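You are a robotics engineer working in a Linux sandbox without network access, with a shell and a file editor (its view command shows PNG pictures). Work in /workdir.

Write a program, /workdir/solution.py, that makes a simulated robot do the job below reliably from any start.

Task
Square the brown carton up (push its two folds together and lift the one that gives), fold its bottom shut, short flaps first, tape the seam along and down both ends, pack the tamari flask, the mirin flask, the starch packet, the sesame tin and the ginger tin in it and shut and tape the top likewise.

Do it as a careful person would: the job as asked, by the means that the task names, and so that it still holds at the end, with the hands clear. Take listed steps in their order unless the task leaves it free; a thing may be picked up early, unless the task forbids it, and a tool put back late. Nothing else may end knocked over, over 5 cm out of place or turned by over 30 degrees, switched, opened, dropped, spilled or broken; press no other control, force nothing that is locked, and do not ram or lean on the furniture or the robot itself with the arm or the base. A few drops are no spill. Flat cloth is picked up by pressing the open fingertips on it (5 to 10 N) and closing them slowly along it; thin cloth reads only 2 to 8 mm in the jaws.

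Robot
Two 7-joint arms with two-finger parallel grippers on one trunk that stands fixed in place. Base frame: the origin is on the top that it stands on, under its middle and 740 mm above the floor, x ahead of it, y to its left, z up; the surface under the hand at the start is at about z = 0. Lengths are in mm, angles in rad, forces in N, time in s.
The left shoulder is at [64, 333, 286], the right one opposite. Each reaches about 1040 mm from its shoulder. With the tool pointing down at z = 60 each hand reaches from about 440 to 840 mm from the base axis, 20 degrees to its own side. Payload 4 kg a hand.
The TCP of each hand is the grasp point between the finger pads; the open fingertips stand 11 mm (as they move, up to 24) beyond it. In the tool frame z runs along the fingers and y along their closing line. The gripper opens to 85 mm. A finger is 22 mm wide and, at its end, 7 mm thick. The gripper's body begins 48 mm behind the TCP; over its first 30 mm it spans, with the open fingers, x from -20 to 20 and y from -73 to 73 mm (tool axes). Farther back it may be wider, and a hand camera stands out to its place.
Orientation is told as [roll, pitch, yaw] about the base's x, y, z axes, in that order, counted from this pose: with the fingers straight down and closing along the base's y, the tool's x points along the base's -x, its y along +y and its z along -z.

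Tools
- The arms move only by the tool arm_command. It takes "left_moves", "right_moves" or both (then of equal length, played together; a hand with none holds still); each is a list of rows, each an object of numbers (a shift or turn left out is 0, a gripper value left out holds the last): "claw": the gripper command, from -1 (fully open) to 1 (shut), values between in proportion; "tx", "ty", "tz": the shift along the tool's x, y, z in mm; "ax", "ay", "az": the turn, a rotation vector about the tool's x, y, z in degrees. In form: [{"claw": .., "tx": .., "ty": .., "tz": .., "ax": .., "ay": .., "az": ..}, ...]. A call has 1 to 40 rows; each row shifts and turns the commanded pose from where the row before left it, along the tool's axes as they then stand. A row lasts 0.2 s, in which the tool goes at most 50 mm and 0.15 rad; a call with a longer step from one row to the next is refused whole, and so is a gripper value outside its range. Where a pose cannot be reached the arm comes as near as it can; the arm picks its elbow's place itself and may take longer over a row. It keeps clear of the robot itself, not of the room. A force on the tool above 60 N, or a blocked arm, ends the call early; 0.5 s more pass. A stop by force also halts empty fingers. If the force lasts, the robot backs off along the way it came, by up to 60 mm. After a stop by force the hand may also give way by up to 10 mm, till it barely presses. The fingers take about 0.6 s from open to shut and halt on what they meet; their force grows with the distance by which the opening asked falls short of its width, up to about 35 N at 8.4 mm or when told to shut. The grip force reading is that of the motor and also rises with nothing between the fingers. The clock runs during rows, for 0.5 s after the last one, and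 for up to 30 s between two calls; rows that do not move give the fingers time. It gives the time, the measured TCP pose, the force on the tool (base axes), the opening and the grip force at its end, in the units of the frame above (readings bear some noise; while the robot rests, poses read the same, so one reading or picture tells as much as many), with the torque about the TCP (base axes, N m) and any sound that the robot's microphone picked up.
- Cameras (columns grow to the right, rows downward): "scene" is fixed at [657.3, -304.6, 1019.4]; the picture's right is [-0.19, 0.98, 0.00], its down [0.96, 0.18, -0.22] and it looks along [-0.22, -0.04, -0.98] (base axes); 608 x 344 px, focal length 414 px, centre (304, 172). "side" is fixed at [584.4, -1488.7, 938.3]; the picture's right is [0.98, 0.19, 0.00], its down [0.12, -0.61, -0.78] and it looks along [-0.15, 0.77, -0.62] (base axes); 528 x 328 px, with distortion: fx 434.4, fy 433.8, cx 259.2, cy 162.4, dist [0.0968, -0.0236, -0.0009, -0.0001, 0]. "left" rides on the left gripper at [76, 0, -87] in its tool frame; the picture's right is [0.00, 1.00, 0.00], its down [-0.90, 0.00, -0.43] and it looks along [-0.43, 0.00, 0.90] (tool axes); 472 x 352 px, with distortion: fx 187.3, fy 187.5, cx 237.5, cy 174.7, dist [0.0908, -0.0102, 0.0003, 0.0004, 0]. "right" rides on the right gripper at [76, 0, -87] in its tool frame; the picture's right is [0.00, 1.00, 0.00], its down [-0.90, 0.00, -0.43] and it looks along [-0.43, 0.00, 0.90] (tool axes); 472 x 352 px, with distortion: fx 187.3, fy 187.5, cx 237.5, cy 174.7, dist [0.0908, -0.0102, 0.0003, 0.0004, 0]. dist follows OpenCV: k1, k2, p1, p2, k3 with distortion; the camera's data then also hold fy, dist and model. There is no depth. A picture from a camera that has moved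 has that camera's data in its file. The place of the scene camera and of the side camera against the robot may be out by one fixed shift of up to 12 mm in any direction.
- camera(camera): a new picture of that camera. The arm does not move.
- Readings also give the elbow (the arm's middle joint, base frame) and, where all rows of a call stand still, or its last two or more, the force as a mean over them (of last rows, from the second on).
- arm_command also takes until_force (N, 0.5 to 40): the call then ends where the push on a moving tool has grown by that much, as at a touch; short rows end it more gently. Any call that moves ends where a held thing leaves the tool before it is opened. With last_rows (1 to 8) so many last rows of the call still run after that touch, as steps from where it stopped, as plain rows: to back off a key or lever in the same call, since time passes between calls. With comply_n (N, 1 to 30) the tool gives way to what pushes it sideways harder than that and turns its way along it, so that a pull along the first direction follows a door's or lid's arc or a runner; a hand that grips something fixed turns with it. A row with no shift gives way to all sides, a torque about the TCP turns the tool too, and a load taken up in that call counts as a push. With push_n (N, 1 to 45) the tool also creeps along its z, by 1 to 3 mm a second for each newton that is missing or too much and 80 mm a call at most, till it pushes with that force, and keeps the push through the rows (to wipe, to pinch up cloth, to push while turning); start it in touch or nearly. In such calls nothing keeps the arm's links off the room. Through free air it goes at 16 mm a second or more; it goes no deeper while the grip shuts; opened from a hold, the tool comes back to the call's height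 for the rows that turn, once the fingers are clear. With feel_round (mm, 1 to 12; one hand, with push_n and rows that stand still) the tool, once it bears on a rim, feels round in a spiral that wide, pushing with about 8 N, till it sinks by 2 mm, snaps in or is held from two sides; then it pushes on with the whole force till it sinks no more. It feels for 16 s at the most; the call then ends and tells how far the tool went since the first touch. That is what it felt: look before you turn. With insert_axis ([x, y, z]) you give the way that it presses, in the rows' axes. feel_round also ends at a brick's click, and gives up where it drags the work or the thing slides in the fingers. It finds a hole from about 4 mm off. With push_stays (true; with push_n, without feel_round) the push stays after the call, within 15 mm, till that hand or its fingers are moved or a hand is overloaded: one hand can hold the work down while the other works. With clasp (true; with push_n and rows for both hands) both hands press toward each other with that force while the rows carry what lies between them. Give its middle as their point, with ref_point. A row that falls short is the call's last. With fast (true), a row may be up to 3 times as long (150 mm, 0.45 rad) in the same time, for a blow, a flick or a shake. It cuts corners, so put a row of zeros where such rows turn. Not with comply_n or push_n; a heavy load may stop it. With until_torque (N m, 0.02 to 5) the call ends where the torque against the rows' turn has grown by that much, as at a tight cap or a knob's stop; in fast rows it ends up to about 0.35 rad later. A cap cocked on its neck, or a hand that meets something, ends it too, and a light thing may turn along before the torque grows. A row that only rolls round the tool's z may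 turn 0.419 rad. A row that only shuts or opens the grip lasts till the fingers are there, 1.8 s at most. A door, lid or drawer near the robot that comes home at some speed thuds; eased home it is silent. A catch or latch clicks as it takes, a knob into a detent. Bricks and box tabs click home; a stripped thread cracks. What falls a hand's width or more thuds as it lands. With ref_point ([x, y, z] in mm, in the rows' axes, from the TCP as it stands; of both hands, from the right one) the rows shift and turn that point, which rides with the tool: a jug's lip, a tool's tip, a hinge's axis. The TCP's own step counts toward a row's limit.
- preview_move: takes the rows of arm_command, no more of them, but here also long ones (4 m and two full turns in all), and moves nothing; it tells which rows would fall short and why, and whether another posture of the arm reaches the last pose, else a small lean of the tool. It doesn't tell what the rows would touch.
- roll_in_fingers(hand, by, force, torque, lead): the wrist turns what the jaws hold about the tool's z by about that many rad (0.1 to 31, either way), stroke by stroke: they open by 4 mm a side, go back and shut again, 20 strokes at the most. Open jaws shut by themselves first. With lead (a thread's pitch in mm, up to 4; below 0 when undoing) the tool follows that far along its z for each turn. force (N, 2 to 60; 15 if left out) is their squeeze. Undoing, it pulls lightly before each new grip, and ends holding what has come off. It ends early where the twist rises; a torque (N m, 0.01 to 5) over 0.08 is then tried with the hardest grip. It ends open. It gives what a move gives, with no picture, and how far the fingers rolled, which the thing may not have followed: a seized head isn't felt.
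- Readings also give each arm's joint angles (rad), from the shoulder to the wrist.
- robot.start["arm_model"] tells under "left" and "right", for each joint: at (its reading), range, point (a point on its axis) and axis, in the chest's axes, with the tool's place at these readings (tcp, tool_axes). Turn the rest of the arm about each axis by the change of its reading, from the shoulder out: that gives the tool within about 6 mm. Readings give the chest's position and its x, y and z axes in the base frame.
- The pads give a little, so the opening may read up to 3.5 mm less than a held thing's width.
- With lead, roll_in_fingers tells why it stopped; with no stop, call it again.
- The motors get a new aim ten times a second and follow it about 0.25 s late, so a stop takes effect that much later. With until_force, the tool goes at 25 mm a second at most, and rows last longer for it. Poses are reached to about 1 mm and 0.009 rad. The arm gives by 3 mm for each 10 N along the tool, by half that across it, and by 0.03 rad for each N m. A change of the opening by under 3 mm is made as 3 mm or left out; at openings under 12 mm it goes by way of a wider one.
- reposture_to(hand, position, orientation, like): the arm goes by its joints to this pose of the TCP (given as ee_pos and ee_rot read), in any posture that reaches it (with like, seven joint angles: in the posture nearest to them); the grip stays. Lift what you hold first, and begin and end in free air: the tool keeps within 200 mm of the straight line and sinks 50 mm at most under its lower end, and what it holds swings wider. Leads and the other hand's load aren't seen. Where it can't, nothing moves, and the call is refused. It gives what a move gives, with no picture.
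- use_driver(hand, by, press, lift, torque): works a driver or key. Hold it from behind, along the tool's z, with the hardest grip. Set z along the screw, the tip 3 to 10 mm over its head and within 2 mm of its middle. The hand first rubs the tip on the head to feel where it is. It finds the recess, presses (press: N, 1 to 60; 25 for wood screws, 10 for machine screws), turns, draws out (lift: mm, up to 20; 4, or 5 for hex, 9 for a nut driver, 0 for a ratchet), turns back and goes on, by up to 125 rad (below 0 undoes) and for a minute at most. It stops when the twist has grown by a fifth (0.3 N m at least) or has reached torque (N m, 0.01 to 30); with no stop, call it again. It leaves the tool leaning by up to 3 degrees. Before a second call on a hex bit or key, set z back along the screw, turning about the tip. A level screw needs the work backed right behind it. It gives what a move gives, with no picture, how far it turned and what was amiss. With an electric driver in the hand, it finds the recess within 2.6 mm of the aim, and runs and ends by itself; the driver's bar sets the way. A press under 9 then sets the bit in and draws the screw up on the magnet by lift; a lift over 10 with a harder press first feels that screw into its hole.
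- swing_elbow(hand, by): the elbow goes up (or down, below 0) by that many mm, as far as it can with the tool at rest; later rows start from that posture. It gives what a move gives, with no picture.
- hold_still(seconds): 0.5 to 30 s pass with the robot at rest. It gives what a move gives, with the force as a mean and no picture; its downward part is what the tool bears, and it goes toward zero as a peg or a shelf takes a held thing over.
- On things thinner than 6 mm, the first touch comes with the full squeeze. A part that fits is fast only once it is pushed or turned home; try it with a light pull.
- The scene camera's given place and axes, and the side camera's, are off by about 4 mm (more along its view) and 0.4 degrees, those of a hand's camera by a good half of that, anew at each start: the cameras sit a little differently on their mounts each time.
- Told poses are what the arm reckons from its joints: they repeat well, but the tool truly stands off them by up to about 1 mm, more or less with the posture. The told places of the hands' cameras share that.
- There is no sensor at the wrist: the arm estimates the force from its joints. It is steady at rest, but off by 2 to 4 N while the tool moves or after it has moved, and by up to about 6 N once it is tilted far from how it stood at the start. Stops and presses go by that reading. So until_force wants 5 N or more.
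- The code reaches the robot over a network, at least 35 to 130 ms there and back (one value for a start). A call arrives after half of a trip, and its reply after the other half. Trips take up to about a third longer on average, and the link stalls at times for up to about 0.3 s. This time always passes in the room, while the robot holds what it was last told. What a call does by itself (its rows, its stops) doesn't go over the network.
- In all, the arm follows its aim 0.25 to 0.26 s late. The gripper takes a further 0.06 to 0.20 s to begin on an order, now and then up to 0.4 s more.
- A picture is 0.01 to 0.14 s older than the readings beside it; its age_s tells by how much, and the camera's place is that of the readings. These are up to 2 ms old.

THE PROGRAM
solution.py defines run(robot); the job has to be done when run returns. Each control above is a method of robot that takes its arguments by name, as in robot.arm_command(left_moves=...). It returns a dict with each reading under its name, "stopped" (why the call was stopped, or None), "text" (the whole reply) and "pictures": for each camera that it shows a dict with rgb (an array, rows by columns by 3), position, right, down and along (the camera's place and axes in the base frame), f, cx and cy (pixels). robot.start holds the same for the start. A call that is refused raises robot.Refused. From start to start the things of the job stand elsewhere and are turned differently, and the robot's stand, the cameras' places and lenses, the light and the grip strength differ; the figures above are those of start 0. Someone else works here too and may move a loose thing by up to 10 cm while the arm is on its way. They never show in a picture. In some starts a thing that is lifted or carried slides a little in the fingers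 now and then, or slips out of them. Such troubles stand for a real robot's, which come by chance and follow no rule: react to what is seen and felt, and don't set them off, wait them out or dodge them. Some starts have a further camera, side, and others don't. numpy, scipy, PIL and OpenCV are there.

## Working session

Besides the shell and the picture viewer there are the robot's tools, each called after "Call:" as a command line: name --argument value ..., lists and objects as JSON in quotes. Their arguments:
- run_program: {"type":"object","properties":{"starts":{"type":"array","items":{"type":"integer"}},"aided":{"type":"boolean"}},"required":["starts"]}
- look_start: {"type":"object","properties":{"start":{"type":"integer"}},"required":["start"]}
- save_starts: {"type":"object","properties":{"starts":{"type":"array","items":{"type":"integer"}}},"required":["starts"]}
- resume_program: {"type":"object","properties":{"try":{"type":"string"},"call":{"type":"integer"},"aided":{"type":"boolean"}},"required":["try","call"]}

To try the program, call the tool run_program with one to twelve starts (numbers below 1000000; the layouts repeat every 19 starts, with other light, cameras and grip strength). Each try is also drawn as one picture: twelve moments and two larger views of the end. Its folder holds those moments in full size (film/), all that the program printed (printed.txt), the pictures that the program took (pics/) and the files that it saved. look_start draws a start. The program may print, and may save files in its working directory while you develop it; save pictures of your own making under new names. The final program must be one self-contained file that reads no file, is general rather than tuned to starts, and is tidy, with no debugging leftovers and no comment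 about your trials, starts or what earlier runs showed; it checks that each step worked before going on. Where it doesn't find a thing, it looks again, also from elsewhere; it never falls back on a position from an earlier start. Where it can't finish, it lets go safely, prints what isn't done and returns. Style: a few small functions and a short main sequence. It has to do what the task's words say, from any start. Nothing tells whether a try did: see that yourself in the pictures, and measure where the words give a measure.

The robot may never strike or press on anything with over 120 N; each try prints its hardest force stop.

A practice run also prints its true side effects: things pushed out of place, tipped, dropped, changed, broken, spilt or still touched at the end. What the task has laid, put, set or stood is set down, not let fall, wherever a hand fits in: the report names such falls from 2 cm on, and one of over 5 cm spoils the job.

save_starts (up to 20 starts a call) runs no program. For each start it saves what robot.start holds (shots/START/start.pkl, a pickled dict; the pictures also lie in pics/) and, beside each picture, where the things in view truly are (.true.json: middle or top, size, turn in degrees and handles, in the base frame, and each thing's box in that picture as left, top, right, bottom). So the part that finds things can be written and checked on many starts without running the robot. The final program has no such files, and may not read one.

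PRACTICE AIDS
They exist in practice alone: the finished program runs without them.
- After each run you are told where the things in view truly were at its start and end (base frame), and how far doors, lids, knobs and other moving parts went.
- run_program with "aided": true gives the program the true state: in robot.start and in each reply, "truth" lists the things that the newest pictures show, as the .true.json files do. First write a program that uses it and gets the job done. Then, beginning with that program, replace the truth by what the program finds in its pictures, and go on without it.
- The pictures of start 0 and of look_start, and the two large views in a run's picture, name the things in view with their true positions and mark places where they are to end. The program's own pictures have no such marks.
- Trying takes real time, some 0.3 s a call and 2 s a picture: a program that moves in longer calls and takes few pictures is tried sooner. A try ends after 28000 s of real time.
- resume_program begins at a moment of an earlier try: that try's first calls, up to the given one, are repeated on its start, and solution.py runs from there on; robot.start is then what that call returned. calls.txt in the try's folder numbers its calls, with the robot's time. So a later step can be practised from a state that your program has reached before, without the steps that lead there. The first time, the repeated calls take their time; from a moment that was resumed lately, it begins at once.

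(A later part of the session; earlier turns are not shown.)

```bash
cd /workdir; cat /tmp/sheet.py | head -40; python /tmp/sheet.py runs/126_start*; python -c "
from PIL import Image; print(Image.open('v/a.png').size)"
```

```text
import sys,glob,json,os,cv2,numpy as np
sys.path.insert(0,'/workdir')
import prog as P
def load(f):
    j=json.load(open(f[:-4]+'.json')); return j
rows=[]
for run in sys.argv[1:]:
    fs=sorted(glob.glob(run+'/pics/*_right.png')); tiles=[]
    for f in fs:
        j=load(f); n=int(os.path.basename(f)[:3]); pos=P.at(P.BASE,j['position'])
        l=f'{run}/pics/{n-1:03d}_left.png'
        if os.path.exists(l) and abs(pos[2]-230)<14 and pos[1]<40 or os.path.exists(l) and abs(pos[2]-299)<8 and pos[1]<40:
            for g in (l,f):
                im=cv2.imread(g); h,w=im.shape[:2]
                im=im[h//2-150:h//2+50,w//2-100:w//2+100] if g==l else im[h//2-175:h//2+65,w//2-120:w//2+120]
                tiles.append(cv2.resize(im,(200,200),interpolation=cv2.INTER_AREA))
    tiles=(tiles+[np.zeros((200,200,3),np.uint8)]*4)[:4]
    r=np.hstack(tiles); cv2.putText(r,run.split('start')[-1],(2,14),0,.55,(0,255,255),2); rows.append(r)
if len(rows)%2: rows.append(rows[0]*0)
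cv2.imwrite('/workdir/v/a.png',np.vstack([np.hstack(rows[i:i+2]) for i in range(0,len(rows),2)]))
(1600, 1000)
```

View /workdir/v/a.png

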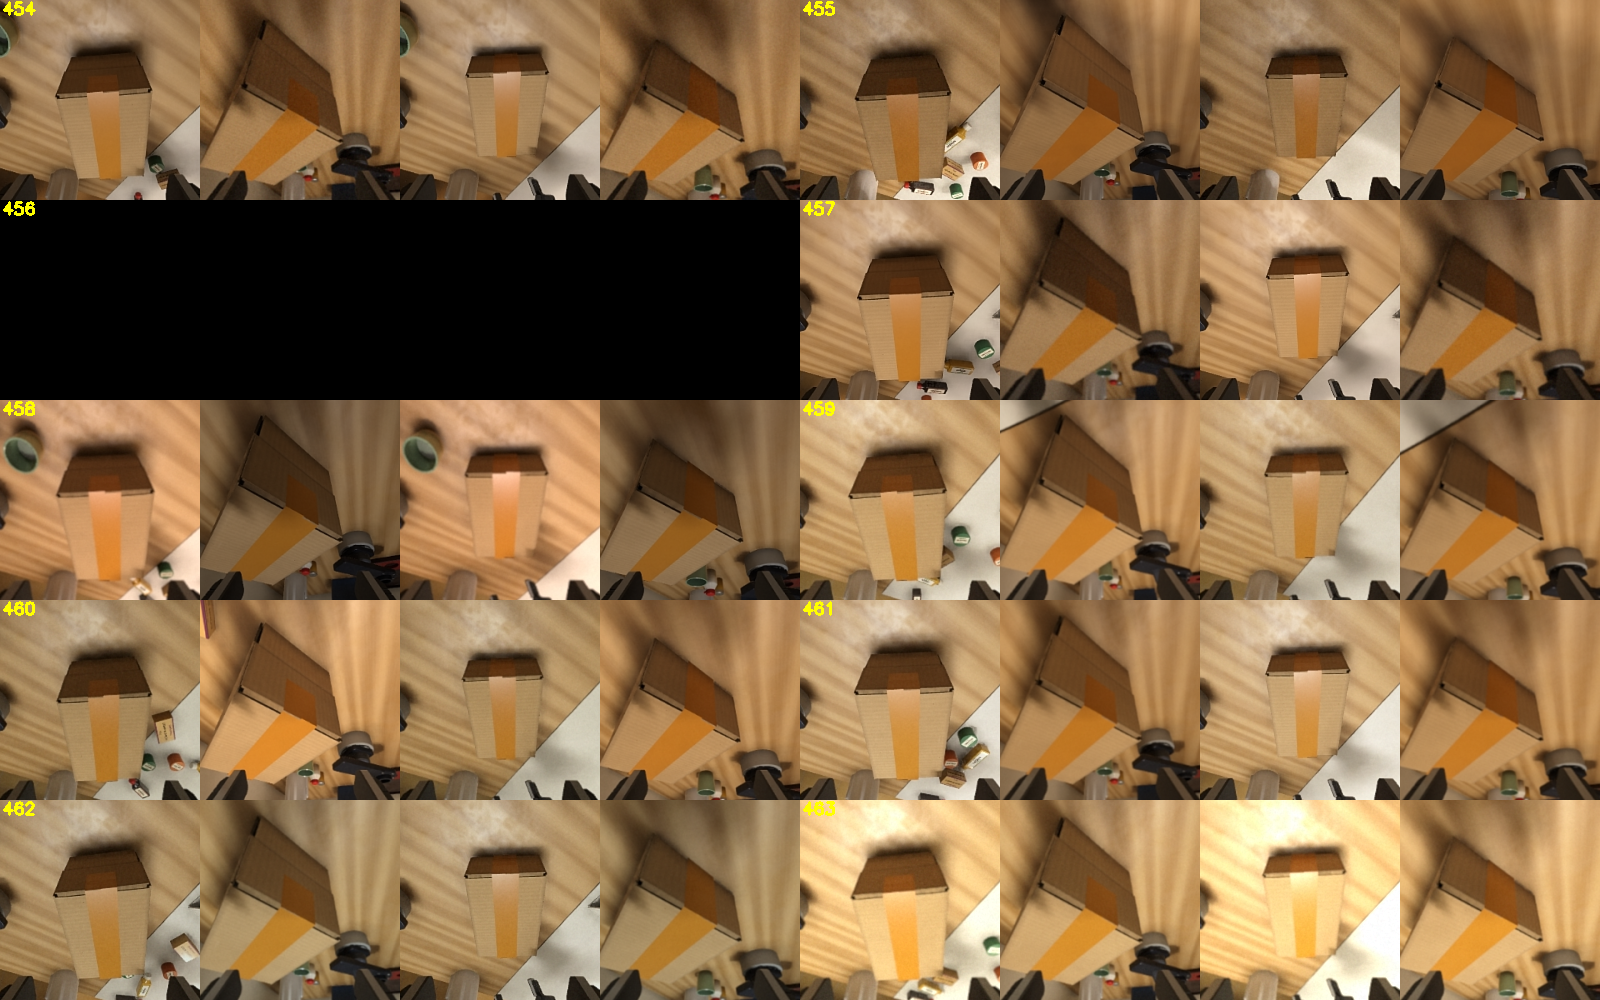

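```bash
cd /workdir; ls runs/126_start456 runs/126_start456/film runs/126_start454/film; cat runs/126_start456/printed.txt; cmp solution.py final_v4.py && echo same; grep -n "open(\|imread\|pickle\|truth" solution.py
```

```text
runs/126_start454/film:
00_0s.png
01_44s.png
02_84s.png
03_120s.png
04_182s.png
05_238s.png
06_339s.png
07_424s.png
08_593s.png
09_734s.png
10_957s.png
11_1047s.png

runs/126_start456:
calls.txt
film
film.png
pics
printed.txt
solution.py

runs/126_start456/film:
00_0s.png
01_44s.png
02_60s.png
03_84s.png
04_107s.png
05_126s.png
06_165s.png
07_203s.png
08_254s.png
09_333s.png
10_395s.png
11_495s.png
Trying again: the flap slid off the finger.
Trying again: the flap is not between the fingers.
Trying again: a long flap is not shut.
Trying again: the left arm finds no way.
Trying again: the left arm finds no way.
Stopped: the left arm finds no way. Not done: shutting and taping its bottom, turning it over, packing it, shutting and taping its top, putting the tape gun back.
same
```

View /workdir/runs/126_start456/film.png

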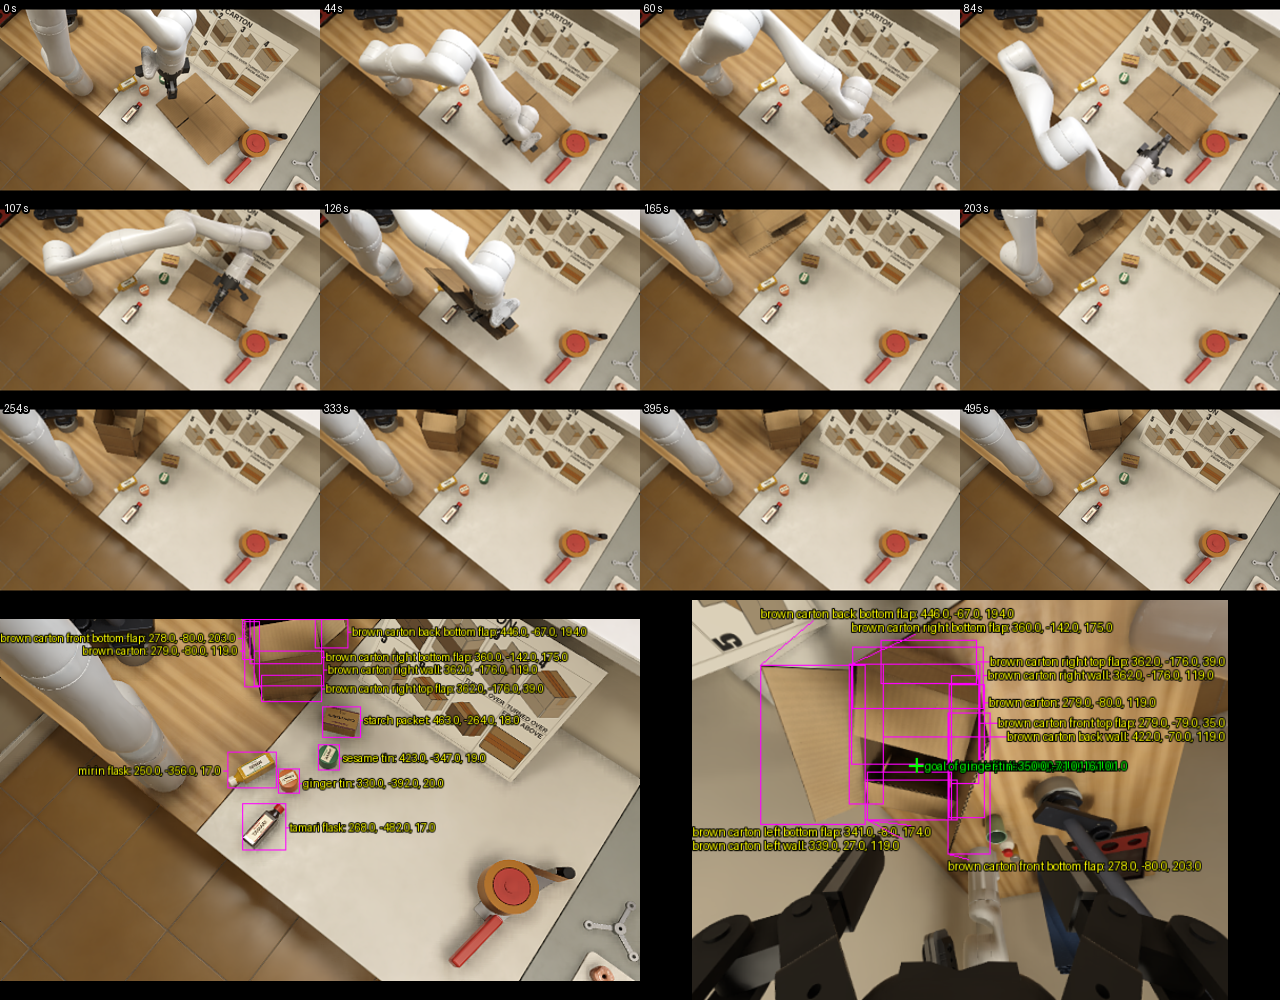

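```bash
cd /workdir; cat > /tmp/far.py <<'EOF'
import sys,glob,json,os,cv2,numpy as np
sys.path.insert(0,'/workdir')
tiles=[]
for run in sorted(glob.glob('runs/126_start*')):
    if '456' in run: continue
    fs=sorted(glob.glob(run+'/film/*.png'))
    im=cv2.imread(fs[-1]); print(run, im.shape, [os.path.basename(f) for f in sorted(glob.glob(run+'/pics/*.png'))[-6:]], len(glob.glob(run+'/pics/*side.png')))
    h,w=im.shape[:2]
    im=im[:h//2, w//5:w//5+w//2]
    im=cv2.resize(im,(520,296),interpolation=cv2.INTER_CUBIC); cv2.putText(im,run[-3:],(2,14),0,.55,(0,255,255),2); tiles.append(im)
cv2.imwrite('v/b.png',np.vstack([np.hstack(tiles[i:i+3]) for i in range(0,9,3)]))
EOF
python /tmp/far.py
```

```text
runs/126_start454 (400, 640, 3) ['462_left.png', '463_right.png', '465_left.png', '466_right.png', '469_right.png', '474_right.png'] 1
runs/126_start455 (400, 640, 3) ['498_left.png', '499_right.png', '501_left.png', '502_right.png', '505_right.png', '510_right.png'] 1
runs/126_start457 (400, 640, 3) ['457_left.png', '458_right.png', '460_left.png', '461_right.png', '464_right.png', '469_right.png'] 1
runs/126_start458 (400, 640, 3) ['461_left.png', '462_right.png', '464_left.png', '465_right.png', '468_right.png', '473_right.png'] 1
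runs/126_start459 (400, 640, 3) ['458_right.png', '467_left.png', '468_right.png', '470_left.png', '471_right.png', '474_right.png'] 1
runs/126_start460 (400, 640, 3) ['459_left.png', '460_right.png', '462_left.png', '463_right.png', '466_right.png', '471_right.png'] 1
runs/126_start461 (400, 640, 3) ['459_left.png', '460_right.png', '462_left.png', '463_right.png', '466_right.png', '471_right.png'] 1
runs/126_start462 (400, 640, 3) ['443_right.png', '452_left.png', '453_right.png', '455_left.png', '456_right.png', '459_right.png'] 1
runs/126_start463 (400, 640, 3) ['444_left.png', '445_right.png', '447_left.png', '448_right.png', '451_right.png', '457_right.png'] 1
```

View /workdir/v/b.png

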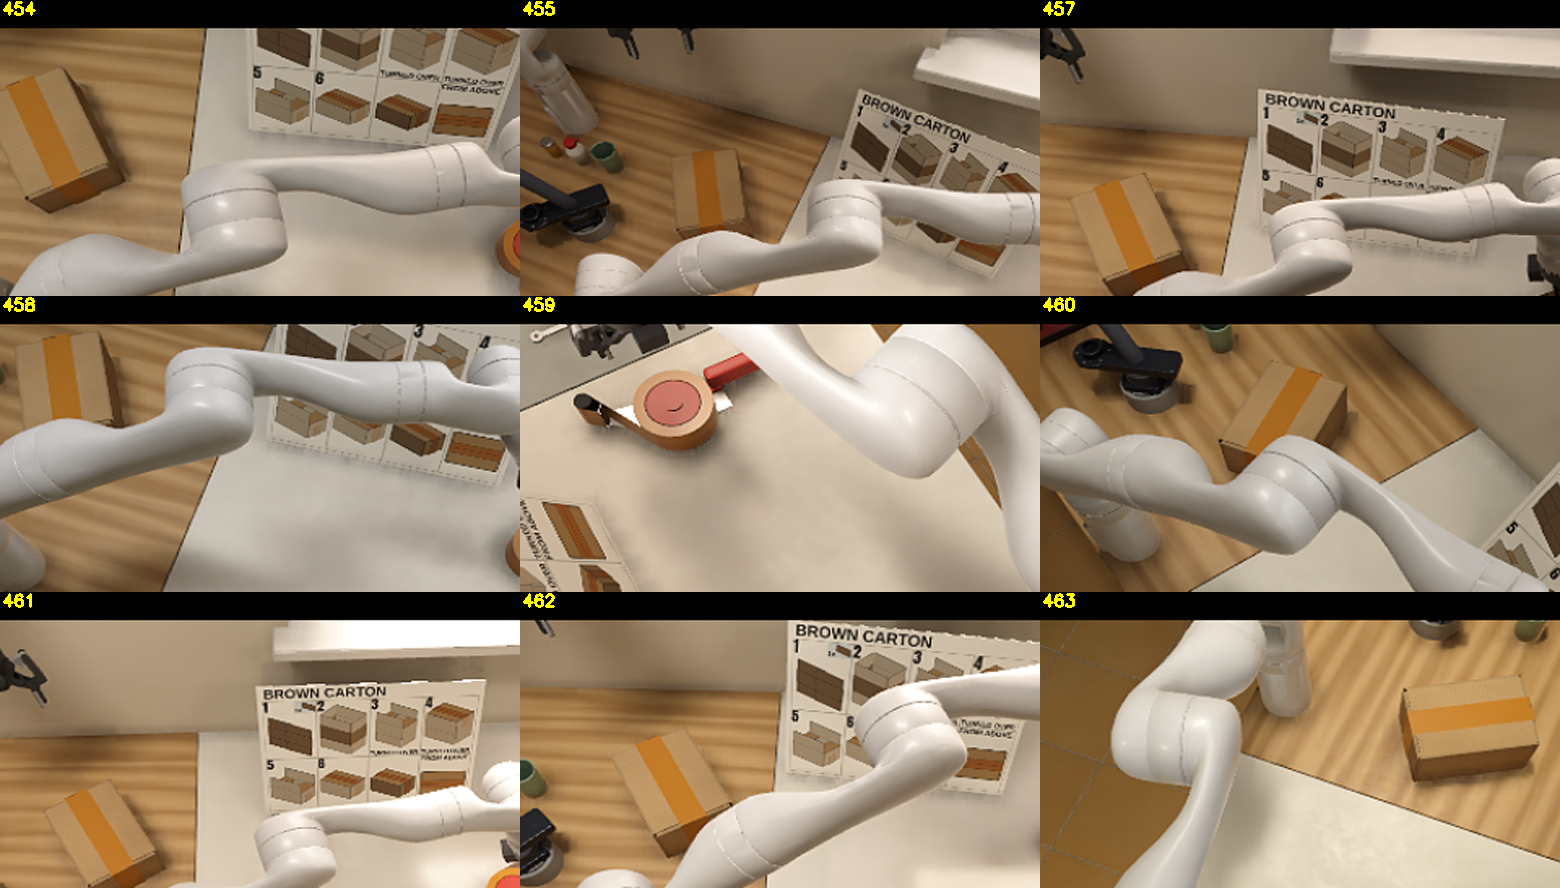

